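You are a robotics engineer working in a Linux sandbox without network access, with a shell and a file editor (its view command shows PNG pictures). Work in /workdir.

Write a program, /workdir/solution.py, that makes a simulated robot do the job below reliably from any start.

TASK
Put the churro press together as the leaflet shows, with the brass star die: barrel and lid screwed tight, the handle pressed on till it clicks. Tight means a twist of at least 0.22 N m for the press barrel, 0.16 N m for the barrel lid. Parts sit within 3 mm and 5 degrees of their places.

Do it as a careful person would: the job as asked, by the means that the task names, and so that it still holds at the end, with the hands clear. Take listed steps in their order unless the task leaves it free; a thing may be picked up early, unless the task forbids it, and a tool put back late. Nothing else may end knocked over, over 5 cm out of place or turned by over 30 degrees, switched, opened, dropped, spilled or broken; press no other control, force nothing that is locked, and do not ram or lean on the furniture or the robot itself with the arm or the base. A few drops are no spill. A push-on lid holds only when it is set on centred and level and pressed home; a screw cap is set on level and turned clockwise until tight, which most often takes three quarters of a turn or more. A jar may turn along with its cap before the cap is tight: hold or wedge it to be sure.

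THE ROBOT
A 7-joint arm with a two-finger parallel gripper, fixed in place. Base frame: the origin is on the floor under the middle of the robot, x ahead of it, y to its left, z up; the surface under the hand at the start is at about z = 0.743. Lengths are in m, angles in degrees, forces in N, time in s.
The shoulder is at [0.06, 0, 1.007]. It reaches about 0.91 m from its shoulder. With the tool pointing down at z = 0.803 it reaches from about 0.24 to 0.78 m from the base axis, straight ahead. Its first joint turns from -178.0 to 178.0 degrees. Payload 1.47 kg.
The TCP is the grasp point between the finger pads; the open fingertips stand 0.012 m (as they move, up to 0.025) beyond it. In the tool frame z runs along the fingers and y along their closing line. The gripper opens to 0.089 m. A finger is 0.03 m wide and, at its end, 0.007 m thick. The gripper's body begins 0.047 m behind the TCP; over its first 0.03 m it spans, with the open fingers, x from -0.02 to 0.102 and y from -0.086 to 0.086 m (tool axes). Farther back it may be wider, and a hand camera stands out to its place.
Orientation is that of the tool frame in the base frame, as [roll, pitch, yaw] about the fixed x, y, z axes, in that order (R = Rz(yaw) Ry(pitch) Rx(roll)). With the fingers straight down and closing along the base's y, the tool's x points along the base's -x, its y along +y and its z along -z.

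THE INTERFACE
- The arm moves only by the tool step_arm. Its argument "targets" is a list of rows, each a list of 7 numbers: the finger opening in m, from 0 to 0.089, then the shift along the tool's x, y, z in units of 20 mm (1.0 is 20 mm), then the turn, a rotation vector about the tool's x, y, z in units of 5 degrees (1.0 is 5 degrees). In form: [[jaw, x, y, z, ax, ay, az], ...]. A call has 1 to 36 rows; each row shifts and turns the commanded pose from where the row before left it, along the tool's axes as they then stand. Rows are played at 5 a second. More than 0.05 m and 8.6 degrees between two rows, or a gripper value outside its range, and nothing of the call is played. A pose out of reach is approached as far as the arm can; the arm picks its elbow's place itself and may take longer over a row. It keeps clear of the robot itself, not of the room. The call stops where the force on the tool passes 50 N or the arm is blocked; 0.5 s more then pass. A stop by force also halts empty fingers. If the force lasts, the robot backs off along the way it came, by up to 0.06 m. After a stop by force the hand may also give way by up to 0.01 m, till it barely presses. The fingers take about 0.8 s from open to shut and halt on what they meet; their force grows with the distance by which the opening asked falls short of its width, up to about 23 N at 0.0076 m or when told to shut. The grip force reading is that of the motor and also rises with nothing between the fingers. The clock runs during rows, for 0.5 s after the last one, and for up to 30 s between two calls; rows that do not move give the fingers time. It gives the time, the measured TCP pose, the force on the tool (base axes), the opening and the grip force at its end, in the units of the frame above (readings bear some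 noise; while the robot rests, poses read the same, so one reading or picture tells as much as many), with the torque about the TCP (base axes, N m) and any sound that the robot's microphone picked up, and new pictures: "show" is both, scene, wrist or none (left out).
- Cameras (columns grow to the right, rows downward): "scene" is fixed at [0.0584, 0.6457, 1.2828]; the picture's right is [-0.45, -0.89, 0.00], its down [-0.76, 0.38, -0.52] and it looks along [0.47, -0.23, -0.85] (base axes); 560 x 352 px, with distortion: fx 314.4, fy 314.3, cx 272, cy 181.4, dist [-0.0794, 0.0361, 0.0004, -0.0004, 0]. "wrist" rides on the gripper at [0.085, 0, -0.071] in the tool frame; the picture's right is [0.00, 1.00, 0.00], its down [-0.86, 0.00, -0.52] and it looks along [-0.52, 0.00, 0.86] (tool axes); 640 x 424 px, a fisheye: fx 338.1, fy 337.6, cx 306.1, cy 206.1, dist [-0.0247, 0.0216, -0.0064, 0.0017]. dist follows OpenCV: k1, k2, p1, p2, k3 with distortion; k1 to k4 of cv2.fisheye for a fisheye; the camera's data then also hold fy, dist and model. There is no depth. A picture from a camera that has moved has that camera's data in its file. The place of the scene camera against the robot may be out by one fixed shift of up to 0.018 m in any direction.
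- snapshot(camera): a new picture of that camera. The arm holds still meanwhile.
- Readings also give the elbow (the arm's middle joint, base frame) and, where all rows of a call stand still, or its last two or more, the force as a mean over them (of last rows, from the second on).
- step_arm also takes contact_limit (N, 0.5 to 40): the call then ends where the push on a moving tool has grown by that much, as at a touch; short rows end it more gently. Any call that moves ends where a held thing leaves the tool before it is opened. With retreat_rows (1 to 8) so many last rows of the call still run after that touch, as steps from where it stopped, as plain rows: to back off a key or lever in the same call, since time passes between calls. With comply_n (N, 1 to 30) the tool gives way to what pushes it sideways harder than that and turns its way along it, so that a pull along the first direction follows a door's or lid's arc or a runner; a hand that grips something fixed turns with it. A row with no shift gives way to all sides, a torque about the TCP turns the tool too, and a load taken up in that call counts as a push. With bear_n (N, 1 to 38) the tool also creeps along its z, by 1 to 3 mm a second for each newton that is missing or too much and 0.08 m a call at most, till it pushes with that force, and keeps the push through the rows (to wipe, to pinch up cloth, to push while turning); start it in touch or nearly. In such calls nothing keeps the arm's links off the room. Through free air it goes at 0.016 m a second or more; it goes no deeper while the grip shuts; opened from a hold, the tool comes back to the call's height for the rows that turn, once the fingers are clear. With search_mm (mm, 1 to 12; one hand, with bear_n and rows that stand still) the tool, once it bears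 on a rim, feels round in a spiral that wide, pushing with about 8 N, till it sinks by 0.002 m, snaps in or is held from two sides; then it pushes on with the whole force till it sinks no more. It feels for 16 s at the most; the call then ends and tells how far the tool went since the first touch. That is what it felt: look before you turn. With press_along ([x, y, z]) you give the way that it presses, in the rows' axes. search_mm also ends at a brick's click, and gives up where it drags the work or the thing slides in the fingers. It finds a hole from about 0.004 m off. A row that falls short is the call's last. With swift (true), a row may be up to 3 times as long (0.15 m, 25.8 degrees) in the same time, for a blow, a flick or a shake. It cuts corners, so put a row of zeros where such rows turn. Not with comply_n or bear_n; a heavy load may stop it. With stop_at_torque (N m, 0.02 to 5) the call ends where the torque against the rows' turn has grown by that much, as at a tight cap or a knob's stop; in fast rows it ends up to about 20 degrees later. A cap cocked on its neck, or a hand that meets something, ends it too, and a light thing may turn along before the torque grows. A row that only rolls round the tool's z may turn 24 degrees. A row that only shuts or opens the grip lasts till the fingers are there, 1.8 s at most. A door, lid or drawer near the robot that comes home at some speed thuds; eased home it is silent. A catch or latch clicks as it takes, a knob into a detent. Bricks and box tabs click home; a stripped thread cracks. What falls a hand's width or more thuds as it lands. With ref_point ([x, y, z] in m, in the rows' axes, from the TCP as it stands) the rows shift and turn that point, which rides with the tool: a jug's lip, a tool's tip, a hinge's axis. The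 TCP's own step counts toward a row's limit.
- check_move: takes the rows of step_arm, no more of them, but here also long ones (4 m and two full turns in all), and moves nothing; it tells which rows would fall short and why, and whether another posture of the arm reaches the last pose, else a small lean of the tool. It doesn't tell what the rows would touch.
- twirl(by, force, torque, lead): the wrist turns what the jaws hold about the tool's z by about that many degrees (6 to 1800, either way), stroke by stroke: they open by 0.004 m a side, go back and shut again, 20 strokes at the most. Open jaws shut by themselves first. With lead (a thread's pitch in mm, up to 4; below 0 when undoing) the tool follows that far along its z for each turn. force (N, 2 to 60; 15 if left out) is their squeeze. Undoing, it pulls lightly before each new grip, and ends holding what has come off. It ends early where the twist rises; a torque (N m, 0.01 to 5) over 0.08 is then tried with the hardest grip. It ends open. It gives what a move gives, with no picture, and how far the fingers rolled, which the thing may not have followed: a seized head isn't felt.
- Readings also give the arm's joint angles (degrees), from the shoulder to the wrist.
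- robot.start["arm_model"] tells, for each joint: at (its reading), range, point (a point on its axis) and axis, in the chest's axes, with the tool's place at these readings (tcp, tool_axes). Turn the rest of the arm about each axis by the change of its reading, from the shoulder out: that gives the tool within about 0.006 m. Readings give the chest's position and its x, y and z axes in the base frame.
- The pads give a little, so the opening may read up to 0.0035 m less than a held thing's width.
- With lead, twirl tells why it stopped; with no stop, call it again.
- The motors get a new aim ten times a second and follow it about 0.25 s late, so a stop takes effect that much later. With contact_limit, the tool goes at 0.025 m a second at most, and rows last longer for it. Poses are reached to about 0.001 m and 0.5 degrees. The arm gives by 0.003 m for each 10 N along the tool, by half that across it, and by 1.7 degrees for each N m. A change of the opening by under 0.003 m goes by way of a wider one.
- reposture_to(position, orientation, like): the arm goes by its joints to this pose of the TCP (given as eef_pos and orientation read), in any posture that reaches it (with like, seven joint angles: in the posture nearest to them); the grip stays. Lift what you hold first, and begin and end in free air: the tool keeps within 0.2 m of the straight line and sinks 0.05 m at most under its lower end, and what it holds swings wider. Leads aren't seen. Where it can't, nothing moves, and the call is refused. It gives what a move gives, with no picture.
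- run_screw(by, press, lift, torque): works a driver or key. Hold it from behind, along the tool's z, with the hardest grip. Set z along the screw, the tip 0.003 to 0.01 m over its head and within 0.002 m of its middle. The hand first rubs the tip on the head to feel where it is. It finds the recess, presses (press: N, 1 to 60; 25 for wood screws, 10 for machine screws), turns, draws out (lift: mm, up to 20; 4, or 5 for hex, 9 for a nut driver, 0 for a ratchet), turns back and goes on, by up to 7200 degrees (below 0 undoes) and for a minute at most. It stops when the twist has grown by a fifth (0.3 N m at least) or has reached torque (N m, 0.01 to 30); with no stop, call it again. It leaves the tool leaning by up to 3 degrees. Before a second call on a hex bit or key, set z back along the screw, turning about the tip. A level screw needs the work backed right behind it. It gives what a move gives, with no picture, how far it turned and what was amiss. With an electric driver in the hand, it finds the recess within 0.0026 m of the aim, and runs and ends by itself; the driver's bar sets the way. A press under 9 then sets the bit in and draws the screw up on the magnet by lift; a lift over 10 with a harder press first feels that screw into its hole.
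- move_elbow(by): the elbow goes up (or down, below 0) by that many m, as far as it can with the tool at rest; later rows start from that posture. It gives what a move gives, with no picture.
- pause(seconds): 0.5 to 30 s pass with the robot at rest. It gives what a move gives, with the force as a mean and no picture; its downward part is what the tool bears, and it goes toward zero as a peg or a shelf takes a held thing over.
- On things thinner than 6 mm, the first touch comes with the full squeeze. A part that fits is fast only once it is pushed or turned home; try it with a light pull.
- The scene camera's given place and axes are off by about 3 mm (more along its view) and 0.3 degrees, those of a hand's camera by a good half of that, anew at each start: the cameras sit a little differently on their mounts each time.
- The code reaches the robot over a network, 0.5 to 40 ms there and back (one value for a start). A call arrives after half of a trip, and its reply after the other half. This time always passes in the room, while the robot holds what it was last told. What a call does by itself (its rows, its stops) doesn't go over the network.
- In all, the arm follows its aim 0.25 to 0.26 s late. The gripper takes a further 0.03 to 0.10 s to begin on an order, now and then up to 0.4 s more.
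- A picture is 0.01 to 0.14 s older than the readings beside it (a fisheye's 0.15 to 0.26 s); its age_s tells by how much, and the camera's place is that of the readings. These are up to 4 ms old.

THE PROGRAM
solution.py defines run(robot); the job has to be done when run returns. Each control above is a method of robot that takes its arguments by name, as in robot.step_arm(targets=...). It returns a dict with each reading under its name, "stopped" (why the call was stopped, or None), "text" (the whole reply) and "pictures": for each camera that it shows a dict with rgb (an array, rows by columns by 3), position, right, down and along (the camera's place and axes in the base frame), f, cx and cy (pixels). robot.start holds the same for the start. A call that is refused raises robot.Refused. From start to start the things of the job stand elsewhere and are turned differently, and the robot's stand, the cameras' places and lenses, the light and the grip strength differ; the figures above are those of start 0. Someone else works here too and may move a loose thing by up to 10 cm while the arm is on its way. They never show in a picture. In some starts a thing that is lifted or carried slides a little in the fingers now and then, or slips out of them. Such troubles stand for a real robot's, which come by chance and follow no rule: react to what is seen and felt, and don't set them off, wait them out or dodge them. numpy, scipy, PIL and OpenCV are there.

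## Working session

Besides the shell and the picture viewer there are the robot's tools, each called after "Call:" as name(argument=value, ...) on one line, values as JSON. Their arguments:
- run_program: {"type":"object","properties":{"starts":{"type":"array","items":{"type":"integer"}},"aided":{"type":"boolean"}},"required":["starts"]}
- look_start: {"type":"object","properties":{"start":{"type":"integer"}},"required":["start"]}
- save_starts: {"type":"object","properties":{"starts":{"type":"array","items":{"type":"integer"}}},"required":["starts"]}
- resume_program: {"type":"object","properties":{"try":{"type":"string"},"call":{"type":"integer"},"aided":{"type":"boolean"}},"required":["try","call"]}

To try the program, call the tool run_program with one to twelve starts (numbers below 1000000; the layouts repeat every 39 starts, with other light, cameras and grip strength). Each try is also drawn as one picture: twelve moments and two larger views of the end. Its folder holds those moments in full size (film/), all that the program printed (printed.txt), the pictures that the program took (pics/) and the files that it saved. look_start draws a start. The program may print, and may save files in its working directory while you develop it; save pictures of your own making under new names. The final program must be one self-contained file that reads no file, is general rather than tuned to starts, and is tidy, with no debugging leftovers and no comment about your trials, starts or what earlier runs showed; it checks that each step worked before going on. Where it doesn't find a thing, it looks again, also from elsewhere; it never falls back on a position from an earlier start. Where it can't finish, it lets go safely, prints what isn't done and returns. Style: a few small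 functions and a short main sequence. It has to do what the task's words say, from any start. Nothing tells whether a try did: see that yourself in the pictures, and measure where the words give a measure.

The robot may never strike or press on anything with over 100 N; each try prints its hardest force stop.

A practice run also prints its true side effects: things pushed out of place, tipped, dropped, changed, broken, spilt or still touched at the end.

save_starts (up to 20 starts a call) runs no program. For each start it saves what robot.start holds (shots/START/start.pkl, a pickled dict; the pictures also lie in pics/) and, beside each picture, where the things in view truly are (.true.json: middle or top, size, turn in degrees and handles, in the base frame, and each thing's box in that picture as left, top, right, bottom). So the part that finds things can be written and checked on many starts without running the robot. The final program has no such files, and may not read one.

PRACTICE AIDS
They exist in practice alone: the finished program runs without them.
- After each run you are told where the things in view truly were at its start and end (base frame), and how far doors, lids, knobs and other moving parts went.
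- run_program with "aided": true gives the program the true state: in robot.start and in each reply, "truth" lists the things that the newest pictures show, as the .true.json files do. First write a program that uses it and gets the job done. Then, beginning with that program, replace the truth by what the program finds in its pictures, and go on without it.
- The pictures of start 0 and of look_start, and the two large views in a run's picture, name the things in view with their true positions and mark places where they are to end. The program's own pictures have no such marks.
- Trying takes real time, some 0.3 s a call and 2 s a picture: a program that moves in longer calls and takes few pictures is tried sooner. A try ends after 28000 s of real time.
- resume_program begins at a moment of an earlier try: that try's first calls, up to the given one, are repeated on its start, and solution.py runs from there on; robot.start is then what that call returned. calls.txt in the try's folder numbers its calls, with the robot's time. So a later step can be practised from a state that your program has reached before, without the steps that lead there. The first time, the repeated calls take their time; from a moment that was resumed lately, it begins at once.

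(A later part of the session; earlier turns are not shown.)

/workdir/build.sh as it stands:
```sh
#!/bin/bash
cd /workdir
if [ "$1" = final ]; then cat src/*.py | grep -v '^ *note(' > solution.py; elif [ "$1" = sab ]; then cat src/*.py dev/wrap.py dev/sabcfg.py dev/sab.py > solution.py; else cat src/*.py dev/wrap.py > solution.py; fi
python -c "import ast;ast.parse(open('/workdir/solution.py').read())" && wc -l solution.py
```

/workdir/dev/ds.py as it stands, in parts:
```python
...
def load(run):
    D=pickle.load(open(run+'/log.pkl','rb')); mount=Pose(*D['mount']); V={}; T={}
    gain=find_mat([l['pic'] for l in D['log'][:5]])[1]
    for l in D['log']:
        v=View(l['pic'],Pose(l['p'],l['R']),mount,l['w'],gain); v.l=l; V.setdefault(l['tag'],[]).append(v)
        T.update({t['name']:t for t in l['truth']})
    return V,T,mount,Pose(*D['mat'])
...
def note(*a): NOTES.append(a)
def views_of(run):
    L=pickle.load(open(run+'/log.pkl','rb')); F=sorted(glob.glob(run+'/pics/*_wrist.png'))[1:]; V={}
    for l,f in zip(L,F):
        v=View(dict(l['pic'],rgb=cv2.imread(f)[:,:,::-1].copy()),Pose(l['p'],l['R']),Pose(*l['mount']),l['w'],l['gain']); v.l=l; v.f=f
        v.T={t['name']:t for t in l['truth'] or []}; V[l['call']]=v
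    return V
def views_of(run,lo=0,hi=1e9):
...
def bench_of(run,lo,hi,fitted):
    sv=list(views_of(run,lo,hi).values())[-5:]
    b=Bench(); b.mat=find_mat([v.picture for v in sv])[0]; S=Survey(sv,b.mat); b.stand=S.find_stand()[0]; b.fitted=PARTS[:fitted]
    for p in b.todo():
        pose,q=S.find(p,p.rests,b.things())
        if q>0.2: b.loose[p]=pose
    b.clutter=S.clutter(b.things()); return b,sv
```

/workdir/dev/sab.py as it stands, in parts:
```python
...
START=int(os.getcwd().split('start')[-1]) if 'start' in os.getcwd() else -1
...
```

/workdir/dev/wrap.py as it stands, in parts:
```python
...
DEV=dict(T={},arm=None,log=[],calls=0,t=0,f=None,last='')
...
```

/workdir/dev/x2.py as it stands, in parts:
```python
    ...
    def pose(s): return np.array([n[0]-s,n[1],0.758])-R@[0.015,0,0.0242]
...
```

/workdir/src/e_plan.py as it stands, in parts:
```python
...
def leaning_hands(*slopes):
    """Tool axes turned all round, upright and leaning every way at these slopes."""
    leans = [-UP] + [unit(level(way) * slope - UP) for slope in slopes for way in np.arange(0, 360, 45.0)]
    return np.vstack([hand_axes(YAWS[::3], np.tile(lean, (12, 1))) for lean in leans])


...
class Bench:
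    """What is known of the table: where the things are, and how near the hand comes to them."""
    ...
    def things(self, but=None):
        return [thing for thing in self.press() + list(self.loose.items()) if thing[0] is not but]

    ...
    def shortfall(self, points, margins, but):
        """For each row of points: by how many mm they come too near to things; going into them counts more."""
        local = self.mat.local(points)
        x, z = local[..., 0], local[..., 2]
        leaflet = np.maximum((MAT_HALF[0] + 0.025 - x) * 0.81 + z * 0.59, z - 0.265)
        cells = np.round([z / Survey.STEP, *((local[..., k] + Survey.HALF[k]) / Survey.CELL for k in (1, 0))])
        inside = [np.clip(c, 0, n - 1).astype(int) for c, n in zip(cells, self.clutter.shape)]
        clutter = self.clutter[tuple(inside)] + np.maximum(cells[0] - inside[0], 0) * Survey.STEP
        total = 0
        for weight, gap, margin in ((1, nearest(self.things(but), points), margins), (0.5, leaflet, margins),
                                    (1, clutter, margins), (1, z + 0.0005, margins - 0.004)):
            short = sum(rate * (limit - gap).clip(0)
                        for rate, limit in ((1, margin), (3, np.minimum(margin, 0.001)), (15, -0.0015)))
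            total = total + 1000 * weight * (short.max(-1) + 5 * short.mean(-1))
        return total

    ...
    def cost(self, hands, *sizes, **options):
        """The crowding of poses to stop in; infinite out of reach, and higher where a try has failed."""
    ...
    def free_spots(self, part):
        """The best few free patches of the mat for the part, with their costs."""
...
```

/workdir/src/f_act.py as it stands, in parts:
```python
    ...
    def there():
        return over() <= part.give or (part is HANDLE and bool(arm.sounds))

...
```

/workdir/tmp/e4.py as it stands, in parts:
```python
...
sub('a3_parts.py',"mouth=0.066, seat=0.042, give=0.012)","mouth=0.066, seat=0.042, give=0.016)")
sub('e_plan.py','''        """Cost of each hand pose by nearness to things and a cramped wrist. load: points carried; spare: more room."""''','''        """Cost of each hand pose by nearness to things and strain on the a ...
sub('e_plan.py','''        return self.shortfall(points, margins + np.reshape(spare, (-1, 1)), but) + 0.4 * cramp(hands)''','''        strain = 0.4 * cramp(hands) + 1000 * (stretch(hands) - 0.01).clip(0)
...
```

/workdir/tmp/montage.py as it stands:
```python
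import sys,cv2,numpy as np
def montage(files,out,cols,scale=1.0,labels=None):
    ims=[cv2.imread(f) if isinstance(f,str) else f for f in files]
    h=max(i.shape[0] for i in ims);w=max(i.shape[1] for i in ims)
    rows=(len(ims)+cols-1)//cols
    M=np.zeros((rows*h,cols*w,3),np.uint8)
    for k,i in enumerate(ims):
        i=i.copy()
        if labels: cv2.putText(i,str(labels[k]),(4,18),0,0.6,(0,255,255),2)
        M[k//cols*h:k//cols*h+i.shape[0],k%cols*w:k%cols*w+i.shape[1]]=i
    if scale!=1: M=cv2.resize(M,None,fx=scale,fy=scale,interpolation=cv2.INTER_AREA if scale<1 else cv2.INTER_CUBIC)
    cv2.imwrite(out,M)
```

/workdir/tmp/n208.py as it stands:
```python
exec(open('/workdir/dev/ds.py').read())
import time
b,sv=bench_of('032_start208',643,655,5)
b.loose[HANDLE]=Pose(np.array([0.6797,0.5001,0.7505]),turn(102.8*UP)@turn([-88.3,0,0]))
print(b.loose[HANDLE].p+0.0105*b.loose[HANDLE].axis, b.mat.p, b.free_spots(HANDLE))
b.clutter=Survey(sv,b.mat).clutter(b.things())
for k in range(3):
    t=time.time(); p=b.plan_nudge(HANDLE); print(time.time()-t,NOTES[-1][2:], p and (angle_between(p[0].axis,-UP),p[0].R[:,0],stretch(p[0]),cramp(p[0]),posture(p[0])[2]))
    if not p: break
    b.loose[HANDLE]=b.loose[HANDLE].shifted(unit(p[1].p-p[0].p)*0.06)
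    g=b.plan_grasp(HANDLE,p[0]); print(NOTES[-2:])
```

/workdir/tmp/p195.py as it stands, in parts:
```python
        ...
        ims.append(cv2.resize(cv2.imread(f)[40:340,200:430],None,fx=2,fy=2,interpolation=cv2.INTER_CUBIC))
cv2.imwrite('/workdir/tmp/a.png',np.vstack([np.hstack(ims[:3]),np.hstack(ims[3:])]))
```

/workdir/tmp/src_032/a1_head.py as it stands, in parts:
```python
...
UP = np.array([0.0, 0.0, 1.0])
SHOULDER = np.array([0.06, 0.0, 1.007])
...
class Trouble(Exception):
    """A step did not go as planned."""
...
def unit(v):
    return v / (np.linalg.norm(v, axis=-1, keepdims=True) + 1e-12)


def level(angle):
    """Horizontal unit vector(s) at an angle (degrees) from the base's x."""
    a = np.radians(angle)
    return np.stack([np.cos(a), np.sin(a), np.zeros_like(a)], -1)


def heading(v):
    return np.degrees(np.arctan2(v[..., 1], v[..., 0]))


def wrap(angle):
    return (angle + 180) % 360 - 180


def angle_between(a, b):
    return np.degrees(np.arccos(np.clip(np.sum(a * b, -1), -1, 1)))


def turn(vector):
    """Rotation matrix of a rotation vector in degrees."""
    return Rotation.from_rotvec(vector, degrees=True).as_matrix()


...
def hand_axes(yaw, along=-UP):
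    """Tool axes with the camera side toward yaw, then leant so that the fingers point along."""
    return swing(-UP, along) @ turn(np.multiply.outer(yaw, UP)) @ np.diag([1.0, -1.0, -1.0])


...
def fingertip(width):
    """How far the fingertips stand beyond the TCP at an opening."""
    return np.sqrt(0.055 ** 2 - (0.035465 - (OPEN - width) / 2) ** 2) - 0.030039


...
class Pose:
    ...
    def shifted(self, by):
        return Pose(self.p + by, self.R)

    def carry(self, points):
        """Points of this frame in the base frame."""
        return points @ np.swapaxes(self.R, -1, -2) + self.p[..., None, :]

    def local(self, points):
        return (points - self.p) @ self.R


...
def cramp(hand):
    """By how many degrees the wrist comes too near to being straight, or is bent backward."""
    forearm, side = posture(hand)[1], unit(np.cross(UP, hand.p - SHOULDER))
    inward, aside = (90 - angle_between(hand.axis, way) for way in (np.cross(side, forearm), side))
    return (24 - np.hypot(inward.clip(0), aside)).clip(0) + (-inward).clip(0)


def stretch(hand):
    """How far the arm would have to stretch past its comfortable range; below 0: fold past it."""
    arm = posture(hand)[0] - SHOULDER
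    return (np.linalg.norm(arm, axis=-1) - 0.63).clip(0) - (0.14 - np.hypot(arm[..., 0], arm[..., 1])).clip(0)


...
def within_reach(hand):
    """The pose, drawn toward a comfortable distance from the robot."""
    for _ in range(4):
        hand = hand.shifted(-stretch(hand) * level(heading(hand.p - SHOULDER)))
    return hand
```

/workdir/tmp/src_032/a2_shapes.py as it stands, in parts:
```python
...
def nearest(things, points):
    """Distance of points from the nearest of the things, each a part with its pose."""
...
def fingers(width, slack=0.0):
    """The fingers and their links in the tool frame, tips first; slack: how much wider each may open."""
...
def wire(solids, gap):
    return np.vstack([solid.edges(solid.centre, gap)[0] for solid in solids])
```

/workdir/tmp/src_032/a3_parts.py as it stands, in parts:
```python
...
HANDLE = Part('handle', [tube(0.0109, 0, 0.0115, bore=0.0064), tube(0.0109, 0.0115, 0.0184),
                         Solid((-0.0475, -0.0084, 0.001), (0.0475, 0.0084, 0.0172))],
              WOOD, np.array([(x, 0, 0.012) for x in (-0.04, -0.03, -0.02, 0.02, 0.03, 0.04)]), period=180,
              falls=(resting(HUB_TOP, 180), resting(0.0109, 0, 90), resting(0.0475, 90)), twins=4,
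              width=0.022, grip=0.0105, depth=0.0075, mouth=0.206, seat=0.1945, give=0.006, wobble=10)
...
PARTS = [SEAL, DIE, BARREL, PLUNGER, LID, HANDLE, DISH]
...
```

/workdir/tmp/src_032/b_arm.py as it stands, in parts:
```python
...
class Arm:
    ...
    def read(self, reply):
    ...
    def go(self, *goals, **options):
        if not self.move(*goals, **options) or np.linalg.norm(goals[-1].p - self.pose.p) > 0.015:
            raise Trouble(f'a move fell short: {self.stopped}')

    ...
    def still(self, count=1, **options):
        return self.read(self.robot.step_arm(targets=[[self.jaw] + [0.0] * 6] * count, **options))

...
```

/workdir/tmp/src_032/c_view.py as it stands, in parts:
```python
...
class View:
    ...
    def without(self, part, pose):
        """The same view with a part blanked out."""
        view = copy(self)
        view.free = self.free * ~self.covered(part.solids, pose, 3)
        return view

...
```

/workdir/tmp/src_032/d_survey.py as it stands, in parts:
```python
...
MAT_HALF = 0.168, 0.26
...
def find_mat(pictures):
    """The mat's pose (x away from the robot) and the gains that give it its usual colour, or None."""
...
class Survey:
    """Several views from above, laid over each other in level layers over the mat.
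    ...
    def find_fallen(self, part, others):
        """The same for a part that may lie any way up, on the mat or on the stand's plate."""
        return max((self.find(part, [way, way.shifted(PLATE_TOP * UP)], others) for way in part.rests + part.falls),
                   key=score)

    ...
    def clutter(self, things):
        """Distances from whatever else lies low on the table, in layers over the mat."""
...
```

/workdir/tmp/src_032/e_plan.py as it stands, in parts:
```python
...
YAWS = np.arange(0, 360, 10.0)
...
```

```bash
cd /workdir; cat > tmp/n208b.py <<'E'
exec(open('/workdir/dev/ds.py').read())
b,sv=bench_of('032_start208',643,655,5)
part=HANDLE; self=b
b.loose[HANDLE]=Pose(np.array([0.6797,0.5001,0.7505]),turn(102.8*UP)@turn([-88.3,0,0]))
b.clutter=Survey(sv,b.mat).clutter(b.things())
body, R = self.loose[part].carry(wire(part.solids, 0.006)), leaning_hands(0.35, 0.7, 1.05, 1.5)
middle, spots = np.append(body[:, :2].mean(0), body[:, 2].min() + 0.004), self.free_spots(part)[0]
print(middle, b.mat.local(middle))
tips = fingertip(0.0) * R[..., 2]
tips[:, 2] = Pose(np.zeros(3), R).carry(wire(fingers(0.0)[:2], 0.01))[..., 2].min(1)
for way, gap in product(level(YAWS[::3]), (0.012, 0.036)):
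    ahead, aside = (body - middle) @ way, (body - middle) @ np.cross(UP, way)
    starts = Pose(middle + (ahead[np.abs(aside) < 0.02].min() - gap) * way - tips, R)
    ends = starts.shifted((gap / 2 + NUDGE) * way)
    before, after = (np.linalg.norm(spots - middle - by * way, axis=1).min() for by in (0, NUDGE))
    path = body + 0.006 * UP + np.outer([0.3, 0.6, 1], NUDGE * way)[:, None]
    cs=[self.cost(h,0.0,but,0.0) for h,but in ((starts, None), (ends, part), (starts.shifted(0.03 * UP), None))]
    i=np.argmin(sum(cs))
    print('%4.0f %.3f gain %.0f path %.0f'%(heading(way),gap,400*(NUDGE+after-before),self.shortfall(path,0.005,part).max()),[round(float(c[i]),1) for c in cs],'lean %.0f'%angle_between(R[i,:,2],-UP),'minstretch %.3f'%stretch(starts).min(),'cramp %.0f'%cramp(starts[i]))
E
python tmp/n208b.py
```

```text
[0.6708 0.4981 0.7437] [ 0.2043 -0.2583  0.0007]
   0 0.012 gain 46 path 2255 [11.7, 340.6, 11.9] lean 56 minstretch 0.000 cramp 29
   0 0.036 gain 46 path 2255 [12.4, 231.8, 11.7] lean 56 minstretch 0.000 cramp 31
  30 0.012 gain 48 path 2972 [11.8, 475.5, 11.7] lean 56 minstretch 0.000 cramp 29
  30 0.036 gain 48 path 2972 [12.7, 310.6, 11.9] lean 56 minstretch 0.000 cramp 32
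  60 0.012 gain 45 path 2972 [12.0, 266.3, 11.5] lean 56 minstretch 0.000 cramp 30
  60 0.036 gain 45 path 2972 [12.7, 140.5, 11.9] lean 56 minstretch 0.000 cramp 32
  90 0.012 gain 38 path 2255 [11.5, 62.1, 11.1] lean 56 minstretch 0.000 cramp 29
  90 0.036 gain 38 path 2255 [0.0, 23.2, 0.0] lean 46 minstretch 0.000 cramp 0
 120 0.012 gain 27 path 1063 [11.1, 37.9, 11.3] lean 56 minstretch 0.000 cramp 28
 120 0.036 gain 27 path 1063 [10.5, 17.7, 10.5] lean 56 minstretch 0.000 cramp 26
 150 0.012 gain 15 path 408 [166.4, 7.4, 0.9] lean 56 minstretch 0.000 cramp 0
 150 0.036 gain 15 path 408 [186.6, 13.8, 13.1] lean 56 minstretch 0.000 cramp 31
 180 0.012 gain 4 path 259 [248.3, 0.0, 23.3] lean 46 minstretch 0.000 cramp 0
 180 0.036 gain 4 path 259 [415.8, 11.7, 146.5] lean 56 minstretch 0.000 cramp 34
-150 0.012 gain 0 path 194 [371.0, 12.2, 56.7] lean 56 minstretch 0.000 cramp 37
-150 0.036 gain 0 path 194 [621.5, 11.8, 304.0] lean 56 minstretch 0.000 cramp 35
-120 0.012 gain 5 path 194 [553.1, 11.6, 206.9] lean 56 minstretch 0.000 cramp 38
-120 0.036 gain 5 path 194 [875.1, 11.7, 517.9] lean 56 minstretch 0.000 cramp 34
 -90 0.012 gain 15 path 259 [573.4, 13.5, 233.1] lean 56 minstretch 0.000 cramp 41
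 -90 0.036 gain 15 path 259 [802.8, 64.1, 462.8] lean 56 minstretch 0.000 cramp 38
 -60 0.012 gain 28 path 408 [178.9, 17.6, 17.9] lean 56 minstretch 0.000 cramp 42
 -60 0.036 gain 28 path 408 [247.7, 37.0, 27.8] lean 56 minstretch 0.000 cramp 47
 -30 0.012 gain 38 path 1063 [11.5, 86.0, 12.2] lean 56 minstretch 0.000 cramp 29
 -30 0.036 gain 38 path 1063 [11.8, 67.1, 11.0] lean 56 minstretch 0.000 cramp 29
```

```bash
cd /workdir; cat > tmp/leaf.py <<'E'
exec(open('/workdir/dev/ds.py').read())
seen=set()
for run in sorted(glob.glob('/workdir/runs/03[02]_*'))+sorted(glob.glob('/workdir/runs/02[4569]_*')):
    n=int(run.split('start')[1])%39
    if n in seen or not os.path.exists(run+'/log.pkl'): continue
    seen.add(n)
    L=pickle.load(open(run+'/log.pkl','rb')); T={}
    for l in L[:12]:
        for t in l['truth'] or []: T.setdefault(t['name'],t)
    V=list(views_of(run,0,L[4]['call']).values())
    mat=find_mat([v.picture for v in V])[0]
    print(n,'r %.2f'%np.linalg.norm((mat.p-SHOULDER)[:2]),' | '.join('%s %s yaw %.0f %s'%(k[:12],mat.local(np.array(t['centre'])).round(2)[:2],wrap(t['yaw']+90-heading(mat.R[:,0])),np.round(t['size'],2) if n==14 else '') for k,t in T.items() if 'leaflet' in k))
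print(T.keys())
E
python tmp/leaf.py
```

```text
37 r 0.54 churro press [ 0.32 -0.02] yaw 9 
14 r 0.53 churro press [ 0.31 -0.03] yaw 2 [0.42 0.19 0.26]
15 r 0.58 churro press [0.33 0.01] yaw -5 
16 r 0.49 churro press [0.33 0.05] yaw 8 
18 r 0.49 churro press [ 0.31 -0.02] yaw 3 
19 r 0.42 churro press [ 0.32 -0.02] yaw -6 
21 r 0.56 churro press [ 0.31 -0.02] yaw 1 
22 r 0.51 churro press [0.29 0.05] yaw 1 
23 r 0.54 churro press [ 0.32 -0.02] yaw 10 
24 r 0.51 churro press [ 0.33 -0.01] yaw 6 
26 r 0.53 churro press [0.32 0.04] yaw -2 
6 r 0.62 churro press [0.32 0.05] yaw -9 
13 r 0.61 churro press [0.33 0.04] yaw 5 
17 r 0.62 churro press [ 0.31 -0.02] yaw -5 
20 r 0.48 churro press [0.32 0.01] yaw -5 
1 r 0.58 churro press [ 0.29 -0.04] yaw -0 
10 r 0.53 churro press [0.31 0.01] yaw 0 
11 r 0.41 churro press [0.32 0.03] yaw 5 
12 r 0.53 churro press [ 0.32 -0.01] yaw 8 
2 r 0.41 churro press [0.33 0.01] yaw -1 
5 r 0.48 churro press [ 0.35 -0.01] yaw -2 
7 r 0.43 churro press [0.33 0.09] yaw 1 
8 r 0.55 churro press [ 0.34 -0.1 ] yaw 6 
9 r 0.62 churro press [0.33 0.03] yaw -3 
25 r 0.42 churro press [0.33 0.02] yaw -8 
28 r 0.48 churro press [ 0.32 -0.03] yaw -0 
29 r 0.56 churro press [0.33 0.04] yaw -5 
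31 r 0.50 churro press [ 0.34 -0.02] yaw 6 
32 r 0.59 churro press [0.33 0.03] yaw 1 
33 r 0.60 churro press [0.3 0. ] yaw 2 
34 r 0.58 churro press [0.3  0.04] yaw 3 
35 r 0.57 churro press [ 0.35 -0.  ] yaw -3 
36 r 0.50 churro press [ 0.33 -0.03] yaw -8 
38 r 0.58 churro press [ 0.29 -0.02] yaw -2 
27 r 0.57 churro press [0.28 0.01] yaw 1 
dict_keys(['churro press stand', 'barrel seal', 'star die', 'press plunger', 'drip dish', 'press barrel', 'barrel lid', 'wooden handle', 'round die', 'scourer pack', 'descaler tub', 'tablet pack', 'churro press leaflet', 'rinse aid bottle', 'test strip pack'])
```

```bash
cd /workdir; python - <<'E'
import sys; sys.path.insert(0,'/workdir/tmp'); from ed import *
sub('e_plan.py','''        cells = np.round([z / Survey.STEP''','''        strays = [pose.p for pose in self.loose.values() if self.mat.local(pose.p)[0] > MAT_HALF[0]]
        doubt = sum(np.linalg.norm(points - stray, axis=-1) < 0.08 for stray in strays)
        cells = np.round([z / Survey.STEP''')
sub('e_plan.py','''        for weight, gap, margin in ((1, nearest(self.things(but), points), margins), (0.5, leaflet, margins),
                                    (1, clutter, margins), (1, z + 0.0005, margins - 0.004)):
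            short = sum(rate * (limit - gap).clip(0)
                        for rate, limit in ((1, margin), (3, np.minimum(margin, 0.001)), (15, -0.0015)))
            total = total + 1000 * weight * (short.max(-1) + 5 * short.mean(-1))
''','''        for weight, gap, margin in ((1, nearest(self.things(but), points), margins), (1, clutter, margins),
                                    (np.where(doubt, 0.02, 0.5), leaflet, margins), (1, z + 0.0005, margins - 0.004)):
            short = weight * sum(rate * (limit - gap).clip(0)
                                 for rate, limit in ((1, margin), (3, np.minimum(margin, 0.001)), (15, -0.0015)))
            total = total + 1000 * (short.max(-1) + 5 * short.mean(-1))
''')
sub('e_plan.py','''        """For each row of points: by how many mm they come too near to things; going into them counts more."""''',
'''        """For each row of points: by how many mm they come too near to things; going into them counts more.
        The leaflet is taken to lean right behind the mat, which is doubtful where a part has strayed there."""''')
E
sed -i 's/(0.012, 0.036))/(0.024, 0.036,0.048))/; s/product(level(YAWS\[::3\])/product(level(YAWS[12:30:3])/' tmp/n208b.py; python tmp/n208b.py; python tmp/n208.py | tail -4
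```

```text
[0.6708 0.4981 0.7437] [ 0.2043 -0.2583  0.0007]
 120 0.024 gain 27 path 675 [0.0, 2.4, 0.0] lean 46 minstretch 0.000 cramp 0
 120 0.036 gain 27 path 675 [0.0, 1.9, 0.0] lean 46 minstretch 0.000 cramp 0
 120 0.048 gain 27 path 675 [0.0, 1.4, 0.0] lean 46 minstretch 0.000 cramp 0
 150 0.024 gain 15 path 213 [10.9, 1.6, 0.6] lean 35 minstretch 0.000 cramp 0
 150 0.036 gain 15 path 213 [9.3, 1.2, 0.7] lean 46 minstretch 0.000 cramp 0
 150 0.048 gain 15 path 213 [20.3, 12.4, 15.5] lean 56 minstretch 0.000 cramp 30
 180 0.024 gain 4 path 10 [26.9, 0.0, 6.0] lean 35 minstretch 0.000 cramp 0
 180 0.036 gain 4 path 10 [22.2, 2.2, 8.3] lean 46 minstretch 0.000 cramp 0
 180 0.048 gain 4 path 10 [26.4, 6.7, 15.7] lean 35 minstretch 0.000 cramp 2
-150 0.024 gain 0 path 8 [25.4, 7.6, 11.0] lean 35 minstretch 0.000 cramp 6
-150 0.036 gain 0 path 8 [29.5, 7.1, 15.3] lean 35 minstretch 0.000 cramp 2
-150 0.048 gain 0 path 8 [40.8, 13.3, 26.6] lean 46 minstretch 0.000 cramp 19
-120 0.024 gain 5 path 8 [34.3, 6.4, 18.1] lean 35 minstretch 0.000 cramp 3
-120 0.036 gain 5 path 8 [50.3, 12.6, 30.8] lean 46 minstretch 0.000 cramp 20
-120 0.048 gain 5 path 8 [162.5, 12.0, 524.8] lean 56 minstretch 0.000 cramp 32
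 -90 0.024 gain 15 path 10 [195.9, 13.0, 289.1] lean 56 minstretch 0.000 cramp 40
 -90 0.036 gain 15 path 10 [644.3, 15.0, 424.4] lean 56 minstretch 0.000 cramp 38
 -90 0.048 gain 15 path 10 [885.3, 17.3, 584.1] lean 56 minstretch 0.000 cramp 37
       [ 0.,  0., -1.],
       [ 0.,  1.,  0.]])), Pose(p=array([0.    , 0.    , 0.0475]), R=array([[ 0.,  0.,  1.],
       [ 0.,  1.,  0.],
       [-1.,  0.,  0.]]))), twins=4, period=180, width=0.022, grip=0.0105, depth=0.0075, regrip=(), mouth=0.206, seat=0.1945, give=0.006, least=0.2, wobble=10, torque=0.0), np.float64(35.4), 90)]
```

```bash
cd /workdir; sed -i 's/print(NOTES\[-2:\])/print([n[2:] for n in NOTES[-2:]])/' tmp/n208.py; python tmp/n208.py | tail -7; cat dev/sab.py
```

```text
       [0.4286, 0.4231, 0.743 ]]), array([0.    , 0.6184, 3.9243, 5.7354, 6.5761, 7.2041]))
0.7722671031951904 (np.float64(36.87331779253725), array([0.6956, 0.4805, 0.771 ]), array([0.6296, 0.4805, 0.771 ]), array([ 0.    ,  0.7241, -0.6897])) (np.float64(46.39718102726995), array([-0.5   ,  0.5973,  0.6271]), np.float64(0.00998990834708735), np.float64(0.0), np.float64(-122.47918519518453))
[(inf, None), (np.float64(38.9), 90)]
0.9259545803070068 (np.float64(6.313898097299436), array([0.6334, 0.5032, 0.7714]), array([0.5763, 0.4702, 0.7714]), array([ 0.    ,  0.3304, -0.9439])) (np.float64(19.29004621928487), array([-0.5   ,  0.8174,  0.2861]), np.float64(0.00792855799654546), np.float64(0.0), np.float64(-91.61278692414102))
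[(inf, None), (np.float64(38.9), 90)]
1.1752920150756836 (np.float64(5.607665030214363), array([0.5797, 0.4961, 0.7714]), array([0.5467, 0.439 , 0.7714]), array([ 0.    ,  0.3304, -0.9439])) (np.float64(19.29004621928487), array([-0.5   ,  0.8174,  0.2861]), np.float64(0.0), np.float64(0.0), np.float64(-93.88054947674274))
[(inf, None), (np.float64(35.4), 90)]

# ================= dev sabotage: lay parts down before the job, or let go of them in mid-air
import os
START=int(os.getcwd().split('start')[-1]) if 'start' in os.getcwd() else -1
exec(SABCFG)
_draw=draw_nearer; _put=put_on
def draw_nearer(arm,bench):
    todo=SAB.pop(START,[])
    keep=list(TILTS); placings=Bench.placings
    for name,tilts in todo:
        part=[p for p in PARTS if p.name==name][0]
        for t in tilts:
            note('SABOTAGE',name,t)
            TILTS[:]=[(t,0.0)]+([(165,5.0),(150,10.0)] if t==180 else [])
            Bench.placings=lambda s,p,g,w:(None,np.array([1e3]))
            try:
                try: fetch(arm,bench,part)
                except Trouble as e: note('TROUBLE sab',e)
                free_hand(arm,bench); take_stock(arm,bench,0)
            finally: TILTS[:]=keep; Bench.placings=placings
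        bench.lose(part)
    if todo: note('SABOTAGE done'); take_stock(arm,bench,0)
    _draw(arm,bench)
def put_on(arm,bench):
    part,grip=bench.held; todo=DROP.get(START,{}).get(part.name)
    if not todo: return _put(arm,bench)
    height,lean,*yaw=todo.pop(0); spots,_=bench.free_spots(part); yaw=yaw[0] if yaw else 20
    goal=Pose(spots[0]+(height+part.grip)*UP,hand_axes(heading(spots[0]-SHOULDER)+yaw,unit(-UP-np.tan(np.radians(lean))*level(heading(spots[0]-SHOULDER)+30))))
    ok=travel(arm,bench,within_reach(goal)); arm.grip(OPEN); arm.still(5); note('SABOTAGE dropped',part,height,lean,ok)
    raise Trouble('let go')
_lower=lower
def lower(arm,part,grip,place):
    if part is HANDLE and ASKEW.get(START):
        place=Pose(place.p,turn(ASKEW.pop(START)*UP)@place.R); note('SABOTAGE askew')
    return _lower(arm,part,grip,place)
```

```bash
cd /workdir; cat >> dev/sab.py <<'E'
_grasp=Bench.plan_grasp
def plan_grasp(s,part,hand):
    if part.name in FORCE.get(START,[]):
        FORCE[START].remove(part.name); note('SABOTAGE no grip',part); return None,0,False
    return _grasp(s,part,hand)
Bench.plan_grasp=plan_grasp
_binit=Bench.__init__; _find=find_part
def binit(s):
    _binit(s)
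    if DEV['arm'].robot.start['time']>5: s.fitted=PARTS[:RESUME]; s.dropped={PARTS[RESUME]}; DEV['arm'].jaw=0.0
Bench.__init__=binit
def find_part(found,bench,part,last):
    if part in bench.dropped and part not in bench.backgrounds:
        pose,q=found.find_fallen(part,bench.things()); note('shim',part,q,pose)
        bench.backgrounds[part]=[v.without(part,pose) for v in found.views]; return pose
    return _find(found,bench,part,last)
E
cat > dev/sabcfg.py <<'E'
SABCFG='''
SAB={}
ASKEW={}
DROP={}
RESUME=5
FORCE={220:['seal','barrel','lid','drip dish'],221:['star die','plunger','handle'],222:['seal','star die','barrel'],223:['plunger','lid','handle','drip dish']}
'''
E
./build.sh sab
```

```text
1794 solution.py
```

Call:
resume_program(try="032_start208", call=640, aided=true)

```text
start 208: the program ran to its end; ended at 772 s after 0 calls; force stops 0; side effects: none; picture: runs/033_start208/film.png
truly, at the start (base frame, m): churro press stand middle [0.405, 0.593, 0.776], turned -45.0 degrees; barrel seal middle [0.386, 0.368, 0.753], turned -49.0 degrees; star die middle [0.207, 0.816, 0.756], turned 52.0 degrees; press plunger middle [0.081, 0.576, 0.809], turned -85.0 degrees; drip dish middle [0.449, 0.321, 0.751], turned -43.0 degrees; press barrel middle [0.265, 0.684, 0.798], turned -11.0 degrees; barrel lid middle [0.296, 0.521, 0.754], turned 101.0 degrees; wooden handle middle [0.5, 0.514, 0.753], turned 82.0 degrees; round die middle [0.197, 0.565, 0.763], turned -45.0 degrees
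truly, at the end (base frame, m): churro press stand middle [0.401, 0.563, 0.776], turned -61.0 degrees; barrel seal middle [0.423, 0.575, 0.799], turned -46.0 degrees; press plunger middle [0.431, 0.583, 0.886], turned -98.0 degrees; drip dish middle [0.449, 0.321, 0.751], turned -43.0 degrees; press barrel middle [0.423, 0.575, 0.856], turned -17.0 degrees; barrel lid middle [0.298, 0.523, 0.754], turned 101.0 degrees; wooden handle middle [0.501, 0.512, 0.753], turned 81.0 degrees
truly, parts that move: brown carton right top flap turns from 90 (shut) to 0 (open) degrees: -0 at the start, -0 to -0 on the way, -0 at the end; brown carton right wall turns from 90 (shut) to 0 (open) degrees: 2 at the start, 2 to 2 on the way, 2 at the end; brown carton right bottom flap turns from 90 (shut) to 0 (open) degrees: -0 at the start, -0 to -0 on the way, -0 at the end
t), Bench()
                 ~~~^^^^^^^
  File "solution.py", line 1725, in init
    def init(s,r): DEV['arm']=s; _init(s,r)
                                 ~~~~~^^^^^
  File "solution.py", line 373, in __init__
    self.mount = self.pose.inverse() @ camera_pose(robot.start['pictures']['wrist'])
                                                   ~~~~~~~~~~~~~~~~~~~~~~~^^^^^^^^^
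KeyError: 'wrist'
```

```bash
cd /workdir; python - <<'E'
s=open('dev/sab.py').read()
s=s[:s.index('_binit=')]
s+='''_put2=put_on
def put_on(arm,bench):
    part,grip=bench.held; todo=FAR.get(START,{}).pop(part.name,None)
    if not todo: return _put2(arm,bench)
    x,y,lean,yaw=todo; spot=bench.mat.carry(np.array([[x,y,0.0]]))[0]; h=heading(spot-SHOULDER)
    R=hand_axes(h+yaw,unit(-UP+np.tan(np.radians(lean))*level(h)))
    goal=Pose(spot+0.045*UP,R)
    try: arm.go(within_reach(arm.pose.shifted(0.2*UP))); arm.go(within_reach(goal.shifted(0.2*UP))); arm.go(within_reach(goal.shifted(0.05*UP)),goal,step=0.01)
    except Trouble as e: note('sab',e)
    arm.grip(arm.width+0.02); arm.still(5); note('SABOTAGE far',part,spot,float(np.linalg.norm((spot-SHOULDER)[:2])))
    raise Trouble('let go')
'''
open('dev/sab.py','w').write(s)
E
cat > dev/sabcfg.py <<'E'
SABCFG='''
SAB={}
ASKEW={}
DROP={}
FAR={247:{'handle':(0.19,-0.26,55,90)},251:{'handle':(0.17,-0.28,55,-90)},240:{'star die':(0.18,-0.28,50,0)},243:{'seal':(0.18,-0.3,45,0)}}
FORCE={220:['seal','barrel','lid','drip dish'],221:['star die','plunger','handle'],222:['seal','star die','barrel'],223:['plunger','lid','handle','drip dish']}
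'''
E
./build.sh sab
```

```text
1795 solution.py
```

Call:
run_program(starts=[247,251,240,243,220,221,222,223], aided=true)

```text
start 247: the program ran to its end; ended at 2458 s after 1508 calls; force stops 0; side effects: none; picture: runs/034_start247/film.png
truly, at the start (base frame, m): churro press stand middle [0.405, 0.593, 0.776], turned -45.0 degrees; barrel seal middle [0.386, 0.368, 0.753], turned -49.0 degrees; star die middle [0.207, 0.816, 0.756], turned 52.0 degrees; press plunger middle [0.081, 0.576, 0.809], turned -85.0 degrees; drip dish middle [0.449, 0.321, 0.751], turned -43.0 degrees; press barrel middle [0.265, 0.684, 0.798], turned -11.0 degrees; barrel lid middle [0.296, 0.521, 0.754], turned 101.0 degrees; wooden handle middle [0.5, 0.514, 0.753], turned 82.0 degrees; round die middle [0.197, 0.565, 0.763], turned -45.0 degrees; scourer pack middle [0.024, 0.696, 0.757], turned 48.0 degrees; tablet pack middle [-0.043, 0.756, 0.758], turned 43.0 degrees; descaler tub middle [0.103, 0.779, 0.76], turned -39.0 degrees
truly, at the end (base frame, m): churro press stand middle [0.399, 0.556, 0.776], turned -64.0 degrees; barrel seal middle [0.421, 0.567, 0.799], turned -47.0 degrees; press plunger middle [0.42, 0.568, 0.883], turned -173.0 degrees; drip dish middle [0.449, 0.321, 0.751], turned -43.0 degrees; press barrel middle [0.421, 0.567, 0.856], turned -23.0 degrees; barrel lid middle [0.421, 0.567, 0.915], turned 100.0 degrees; wooden handle middle [0.691, 0.497, 0.75], turned 94.0 degrees; short divider middle [0.764, 0.253, 0.77], turned 45.0 degrees; short divider middle [0.789, 0.228, 0.77], turned 45.0 degrees; short divider middle [0.815, 0.202, 0.77], turned 45.0 degrees; churro press leaflet middle [0.549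, 0.797, 0.873], turned -40.0 degrees
truly, parts that move: brown carton back top flap turns from 90 (shut) to 0 (open) degrees: 0 at the start, 0 to 0 on the way, 0 at the end; brown carton right top flap turns from 90 (shut) to 0 (open) degrees: -0 at the start, -0 to -0 on the way, -0 at the end; brown carton right wall turns from 90 (shut) to 0 (open) degrees: 2 at the start, 2 to 2 on the way, 2 at the end; brown carton back wall turns from 90 (shut) to 0 (open) degrees: 178 at the start, 178 to 178 on the way, 178 at the end; brown carton back bottom flap turns from 90 (shut) to 0 (open) degrees: 0 at the start, 0 to 0 on the way, 0 at the end; brown carton right bottom flap turns from 90 (shut) to 0 (open) degrees: -0 at the start, -0 to -0 on the way, -0 at the end
Taking stock again: let go
Taking stock again: the handle could not be picked up where it lay
Taking stock again: the handle could not be picked up where it lay
Taking stock again: the handle could not be picked up where it lay
Taking stock again: the handle could not be picked up where it lay
Taking stock again: the handle could not be picked up where it lay
Taking stock again: the handle could not be picked up where it lay
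Taking stock again: the handle could not be picked up where it lay
Taking stock again: the handle could not be picked up where it lay
Taking stock again: the handle could not be picked up where it lay
Taking stock again: the handle could not be picked up where it lay
Taking stock again: the handle could not be picked up where it lay
Taking stock again: the handle could not be picked up where it lay
Taking stock again: the handle could not be picked up where it lay
Taking stock again: the handle could not be picked up where it lay
Taking stock again: the handle could not be picked up where it lay
Taking stock again: the handle could not be picked up where it lay
Taking stock again: the handle could not be picked up where it lay
Taking stock again: the handle could not be picked up where it lay
Taking stock again: the handle could not be picked up where it lay
Taking stock again: the handle could not be picked up where it lay
Taking stock again: the handle could not be picked up where it lay
Taking stock again: the handle could not be picked up where it lay
Taking stock again: the handle could not be picked up where it lay
Not done, still to be fitted: handle, drip dish.

start 251: the program ran to its end; ended at 1491 s after 1022 calls; force stops 0; side effects: none; picture: runs/034_start251/film.png
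truly, at the start (base frame, m): churro press stand middle [0.332, 0.592, 0.776], turned -26.0 degrees; barrel seal middle [0.366, 0.384, 0.75], turned -42.0 degrees; star die middle [0.1, 0.51, 0.756], turned 76.0 degrees; press plunger middle [0.249, 0.76, 0.809], turned -76.0 degrees; drip dish middle [0.445, 0.434, 0.751], turned -2.0 degrees; press barrel middle [0.045, 0.69, 0.797], turned 130.0 degrees; barrel lid middle [0.488, 0.54, 0.754], turned -53.0 degrees; wooden handle middle [0.249, 0.483, 0.753], turned -51.0 degrees; round die middle [0.162, 0.6, 0.763], turned -45.0 degrees; scourer pack middle [-0.011, 0.731, 0.757], turned 48.0 degrees
truly, at the end (base frame, m): churro press stand middle [0.324, 0.583, 0.776], turned -27.0 degrees; barrel seal middle [0.336, 0.605, 0.799], turned -28.0 degrees; press barrel middle [0.336, 0.605, 0.856], turned 121.0 degrees; barrel lid middle [0.336, 0.605, 0.915], turned -54.0 degrees; wooden handle middle [0.335, 0.606, 0.948], turned -27.0 degrees; round die middle [0.162, 0.6, 0.763], turned -45.0 degrees; churro press leaflet middle [0.531, 0.781, 0.873], turned -50.0 degrees
truly, parts that move: brown carton right bottom flap turns from 90 (shut) to 0 (open) degrees: -0 at the start, -0 to -0 on the way, -0 at the end; brown carton right wall turns from 90 (shut) to 0 (open) degrees: 2 at the start, 2 to 2 on the way, 2 at the end; brown carton right top flap turns from 90 (shut) to 0 (open) degrees: -0 at the start, -0 to -0 on the way, -0 at the end
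Taking stock again: the seal would not go in
Taking stock again: let go
Taking stock again: the handle could not be picked up where it lay
Taking stock again: the handle could not be picked up where it lay
The churro press is put together.

start 240: the program ran to its end; ended at 1093 s after 775 calls; force stops 0; side effects: none; picture: runs/034_start240/film.png
truly, at the start (base frame, m): churro press stand middle [0.529, 0.492, 0.776], turned -32.0 degrees; barrel seal middle [0.522, 0.299, 0.753], turned -51.0 degrees; star die middle [0.212, 0.602, 0.757], turned -171.0 degrees; press plunger middle [0.341, 0.676, 0.809], turned -160.0 degrees; drip dish middle [0.427, 0.336, 0.751], turned -28.0 degrees; press barrel middle [0.355, 0.408, 0.798], turned -125.0 degrees; barrel lid middle [0.576, 0.218, 0.754], turned -68.0 degrees; wooden handle middle [0.397, 0.565, 0.753], turned 56.0 degrees; round die middle [0.339, 0.494, 0.763], turned -45.0 degrees; scourer pack middle [0.165, 0.625, 0.757], turned 48.0 degrees
truly, at the end (base frame, m): churro press stand middle [0.501, 0.469, 0.776], turned -29.0 degrees; barrel seal middle [0.514, 0.492, 0.799], turned -55.0 degrees; press barrel middle [0.513, 0.491, 0.856], turned -142.0 degrees; barrel lid middle [0.513, 0.491, 0.915], turned -73.0 degrees; wooden handle middle [0.513, 0.492, 0.948], turned -29.0 degrees; round die middle [0.339, 0.494, 0.763], turned -45.0 degrees; churro press leaflet middle [0.675, 0.724, 0.873], turned -54.0 degrees
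truly, parts that move: brown carton right bottom flap turns from 90 (shut) to 0 (open) degrees: -0 at the start, -0 to -0 on the way, -0 at the end; brown carton right wall turns from 90 (shut) to 0 (open) degrees: 2 at the start, 2 to 2 on the way, 2 at the end; brown carton right top flap turns from 90 (shut) to 0 (open) degrees: -0 at the start, -0 to -0 on the way, -0 at the end
Taking stock again: let go
The churro press is put together.

start 243: the program ran to its end; ended at 1212 s after 833 calls; force stops 0; side effects: none; picture: runs/034_start243/film.png
truly, at the start (base frame, m): churro press stand middle [0.345, 0.598, 0.776], turned -50.0 degrees; barrel seal middle [0.37, 0.425, 0.75], turned -41.0 degrees; star die middle [0.049, 0.663, 0.761], turned 46.0 degrees; press plunger middle [0.263, 0.503, 0.809], turned -165.0 degrees; drip dish middle [0.201, 0.42, 0.751], turned -160.0 degrees; press barrel middle [0.224, 0.776, 0.798], turned 81.0 degrees; barrel lid middle [0.484, 0.532, 0.754], turned -166.0 degrees; wooden handle middle [0.431, 0.329, 0.753], turned 129.0 degrees; short divider middle [0.728, 0.288, 0.77], turned 45.0 degrees; short divider middle [0.754, 0.263, 0.77], turned 45.0 degrees; short divider middle [0.779, 0.238, 0.77], turned 45.0 degrees
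truly, at the end (base frame, m): churro press stand middle [0.337, 0.58, 0.776], turned -55.0 degrees; barrel seal middle [0.358, 0.595, 0.799], turned -14.0 degrees; press barrel middle [0.357, 0.595, 0.856], turned 69.0 degrees; barrel lid middle [0.357, 0.595, 0.915], turned -162.0 degrees; wooden handle middle [0.358, 0.595, 0.948], turned 125.0 degrees; round die middle [0.162, 0.6, 0.763], turned -45.0 degrees; churro press leaflet middle [0.507, 0.832, 0.873], turned -48.0 degrees
truly, parts that move: brown carton right bottom flap turns from 90 (shut) to 0 (open) degrees: -0 at the start, -0 to -0 on the way, -0 at the end; brown carton right wall turns from 90 (shut) to 0 (open) degrees: 2 at the start, 2 to 2 on the way, 2 at the end; brown carton right top flap turns from 90 (shut) to 0 (open) degrees: -0 at the start, -0 to -0 on the way, -0 at the end
Taking stock again: let go
Taking stock again: a move fell short: stopped in row 1: the held thing left the tool; the commanded pose is now the measured one
Taking stock again: the handle is not where it was
The churro press is put together.

start 220: the program ran to its end; ended at 1531 s after 1086 calls; force stops 0; side effects: none; picture: runs/034_start220/film.png
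truly, at the start (base frame, m): churro press stand middle [0.54, 0.048, 0.776], turned -63.0 degrees; barrel seal middle [0.415, -0.095, 0.749], turned -93.0 degrees; star die middle [0.307, 0.249, 0.759], turned -14.0 degrees; press plunger middle [0.562, 0.327, 0.809], turned -98.0 degrees; drip dish middle [0.309, 0.154, 0.751], turned -166.0 degrees; press barrel middle [0.509, 0.196, 0.798], turned -63.0 degrees; barrel lid middle [0.51, -0.094, 0.754], turned 90.0 degrees; wooden handle middle [0.325, 0.023, 0.753], turned -166.0 degrees; round die middle [0.389, 0.21, 0.763], turned -90.0 degrees; churro press leaflet middle [0.803, 0.109, 0.873], turned -97.0 degrees; descaler tub middle [0.474, 0.428, 0.76], turned -84.0 degrees; scourer pack middle [0.359, 0.425, 0.757], turned 3.0 degrees
truly, at the end (base frame, m): churro press stand middle [0.54, 0.049, 0.776], turned -66.0 degrees; barrel seal middle [0.563, 0.058, 0.799], turned -96.0 degrees; drip dish middle [0.564, 0.059, 0.763], turned -52.0 degrees; press barrel middle [0.563, 0.059, 0.856], turned -81.0 degrees; barrel lid middle [0.563, 0.059, 0.915], turned 97.0 degrees; wooden handle middle [0.563, 0.059, 0.948], turned 114.0 degrees; churro press leaflet middle [0.803, 0.109, 0.873], turned -97.0 degrees; round die middle [0.389, 0.21, 0.763], turned -90.0 degrees
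truly, parts that move: brown carton right bottom flap turns from 90 (shut) to 0 (open) degrees: -0 at the start, -0 to -0 on the way, -0 at the end; brown carton right top flap turns from 90 (shut) to 0 (open) degrees: -0 at the start, -0 to -0 on the way, -0 at the end
Taking stock again: the seal could not be picked up where it lay
Taking stock again: a move fell short: stopped in row 4: the held thing left the tool; the commanded pose is now the measured one
Taking stock again: the barrel could not be picked up where it lay
Taking stock again: the lid could not be picked up where it lay
Taking stock again: the drip dish could not be picked up where it lay
Taking stock again: a move fell short: stopped in row 36: the held thing left the tool; the commanded pose is now the measured one
The churro press is put together.

start 221: the program ran to its end; ended at 1802 s after 1420 calls; force stops 0; side effects: none; picture: runs/034_start221/film.png
truly, at the start (base frame, m): churro press stand middle [0.499, 0.439, 0.776], turned 56.0 degrees; barrel seal middle [0.433, 0.228, 0.753], turned -24.0 degrees; star die middle [0.299, 0.669, 0.756], turned -160.0 degrees; press plunger middle [0.207, 0.576, 0.808], turned 19.0 degrees; drip dish middle [0.54, 0.189, 0.751], turned -3.0 degrees; press barrel middle [0.401, 0.571, 0.798], turned 93.0 degrees; barrel lid middle [0.615, 0.34, 0.754], turned -70.0 degrees; wooden handle middle [0.255, 0.327, 0.753], turned 88.0 degrees; round die middle [0.268, 0.424, 0.763], turned -45.0 degrees; scourer pack middle [0.095, 0.554, 0.757], turned 48.0 degrees; descaler tub middle [0.174, 0.638, 0.76], turned -39.0 degrees; tablet pack middle [0.028, 0.614, 0.758], turned 43.0 degrees
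truly, at the end (base frame, m): churro press stand middle [0.499, 0.439, 0.776], turned 55.0 degrees; barrel seal middle [0.479, 0.454, 0.799], turned -27.0 degrees; drip dish middle [0.478, 0.454, 0.763], turned -7.0 degrees; press barrel middle [0.479, 0.453, 0.856], turned 80.0 degrees; barrel lid middle [0.479, 0.453, 0.915], turned -71.0 degrees; wooden handle middle [0.479, 0.453, 0.948], turned 55.0 degrees; churro press leaflet middle [0.608, 0.646, 0.873], turned -47.0 degrees; round die middle [0.268, 0.424, 0.763], turned -45.0 degrees
truly, parts that move: brown carton right top flap turns from 90 (shut) to 0 (open) degrees: -0 at the start, -0 to -0 on the way, -0 at the end; brown carton back top flap turns from 90 (shut) to 0 (open) degrees: 0 at the start, 0 to 0 on the way, 0 at the end; brown carton right wall turns from 90 (shut) to 0 (open) degrees: 2 at the start, 2 to 2 on the way, 2 at the end; brown carton right bottom flap turns from 90 (shut) to 0 (open) degrees: -0 at the start, -0 to -0 on the way, -0 at the end
Taking stock again: the star die could not be picked up where it lay
Taking stock again: the barrel did not come tight
Taking stock again: the plunger could not be picked up where it lay
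Taking stock again: the handle could not be picked up where it lay
The churro press is put together.

start 222: the program ran to its end; ended at 1485 s after 964 calls; force stops 0; side effects: none; picture: runs/034_start222/film.png
truly, at the start (base frame, m): churro press stand middle [0.312, 0.504, 0.776], turned -44.0 degrees; barrel seal middle [0.339, 0.339, 0.753], turned -45.0 degrees; star die middle [0.193, 0.619, 0.759], turned 67.0 degrees; press plunger middle [0.114, 0.667, 0.809], turned -11.0 degrees; drip dish middle [0.22, 0.345, 0.751], turned -9.0 degrees; press barrel middle [0.311, 0.694, 0.798], turned 145.0 degrees; barrel lid middle [0.443, 0.39, 0.754], turned -64.0 degrees; wooden handle middle [0.39, 0.287, 0.753], turned 67.0 degrees
truly, at the end (base frame, m): churro press stand middle [0.312, 0.504, 0.776], turned -46.0 degrees; barrel seal middle [0.331, 0.521, 0.799], turned -47.0 degrees; press barrel middle [0.33, 0.521, 0.856], turned 165.0 degrees; barrel lid middle [0.33, 0.521, 0.915], turned -63.0 degrees; wooden handle middle [0.329, 0.522, 0.948], turned -45.0 degrees; round die middle [0.162, 0.53, 0.763], turned -45.0 degrees; churro press leaflet middle [0.508, 0.715, 0.873], turned -44.0 degrees
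truly, parts that move: brown carton right wall turns from 90 (shut) to 0 (open) degrees: 2 at the start, 2 to 2 on the way, 2 at the end; brown carton right bottom flap turns from 90 (shut) to 0 (open) degrees: -0 at the start, -0 to -0 on the way, -0 at the end; brown carton right top flap turns from 90 (shut) to 0 (open) degrees: -0 at the start, -0 to -0 on the way, -0 at the end; brown carton back bottom flap turns from 90 (shut) to 0 (open) degrees: 0 at the start, 0 to 0 on the way, 0 at the end
Taking stock again: the seal could not be picked up where it lay
Taking stock again: the star die could not be picked up where it lay
Taking stock again: the barrel is not where it was
Taking stock again: the barrel could not be picked up where it lay
Taking stock again: a move fell short: stopped in row 9: the held thing left the tool; the commanded pose is now the measured one
Taking stock again: the handle has to be stood up first
Taking stock again: the handle has to be stood up first
The churro press is put together.

start 223: the program ran to its end; ended at 1245 s after 810 calls; force stops 0; side effects: none; picture: runs/034_start223/film.png
truly, at the start (base frame, m): churro press stand middle [0.348, 0.392, 0.776], turned -56.0 degrees; barrel seal middle [0.374, 0.233, 0.753], turned -45.0 degrees; star die middle [0.231, 0.625, 0.759], turned 79.0 degrees; press plunger middle [0.272, 0.501, 0.809], turned -73.0 degrees; drip dish middle [0.452, 0.197, 0.751], turned -131.0 degrees; press barrel middle [0.229, 0.293, 0.798], turned -111.0 degrees; barrel lid middle [0.583, 0.318, 0.754], turned 10.0 degrees; wooden handle middle [0.503, 0.467, 0.753], turned -66.0 degrees; round die middle [0.197, 0.424, 0.763], turned -45.0 degrees
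truly, at the end (base frame, m): churro press stand middle [0.348, 0.392, 0.776], turned -57.0 degrees; barrel seal middle [0.369, 0.405, 0.799], turned -28.0 degrees; drip dish middle [0.369, 0.406, 0.763], turned 21.0 degrees; press barrel middle [0.369, 0.405, 0.856], turned -127.0 degrees; barrel lid middle [0.369, 0.405, 0.915], turned 13.0 degrees; wooden handle middle [0.368, 0.405, 0.948], turned -57.0 degrees; round die middle [0.197, 0.424, 0.763], turned -45.0 degrees; churro press leaflet middle [0.583, 0.597, 0.873], turned -45.0 degrees
truly, parts that move: brown carton right wall turns from 90 (shut) to 0 (open) degrees: 2 at the start, 2 to 2 on the way, 2 at the end
Taking stock again: a move fell short: stopped in row 5: the force on the tool changed by as much as was asked; the commanded pose now lies on the row's line, as far along as the tool got
Taking stock again: the lid could not be picked up where it lay
Taking stock again: the handle could not be picked up where it lay
Taking stock again: the drip dish could not be picked up where it lay
The churro press is put together.
```

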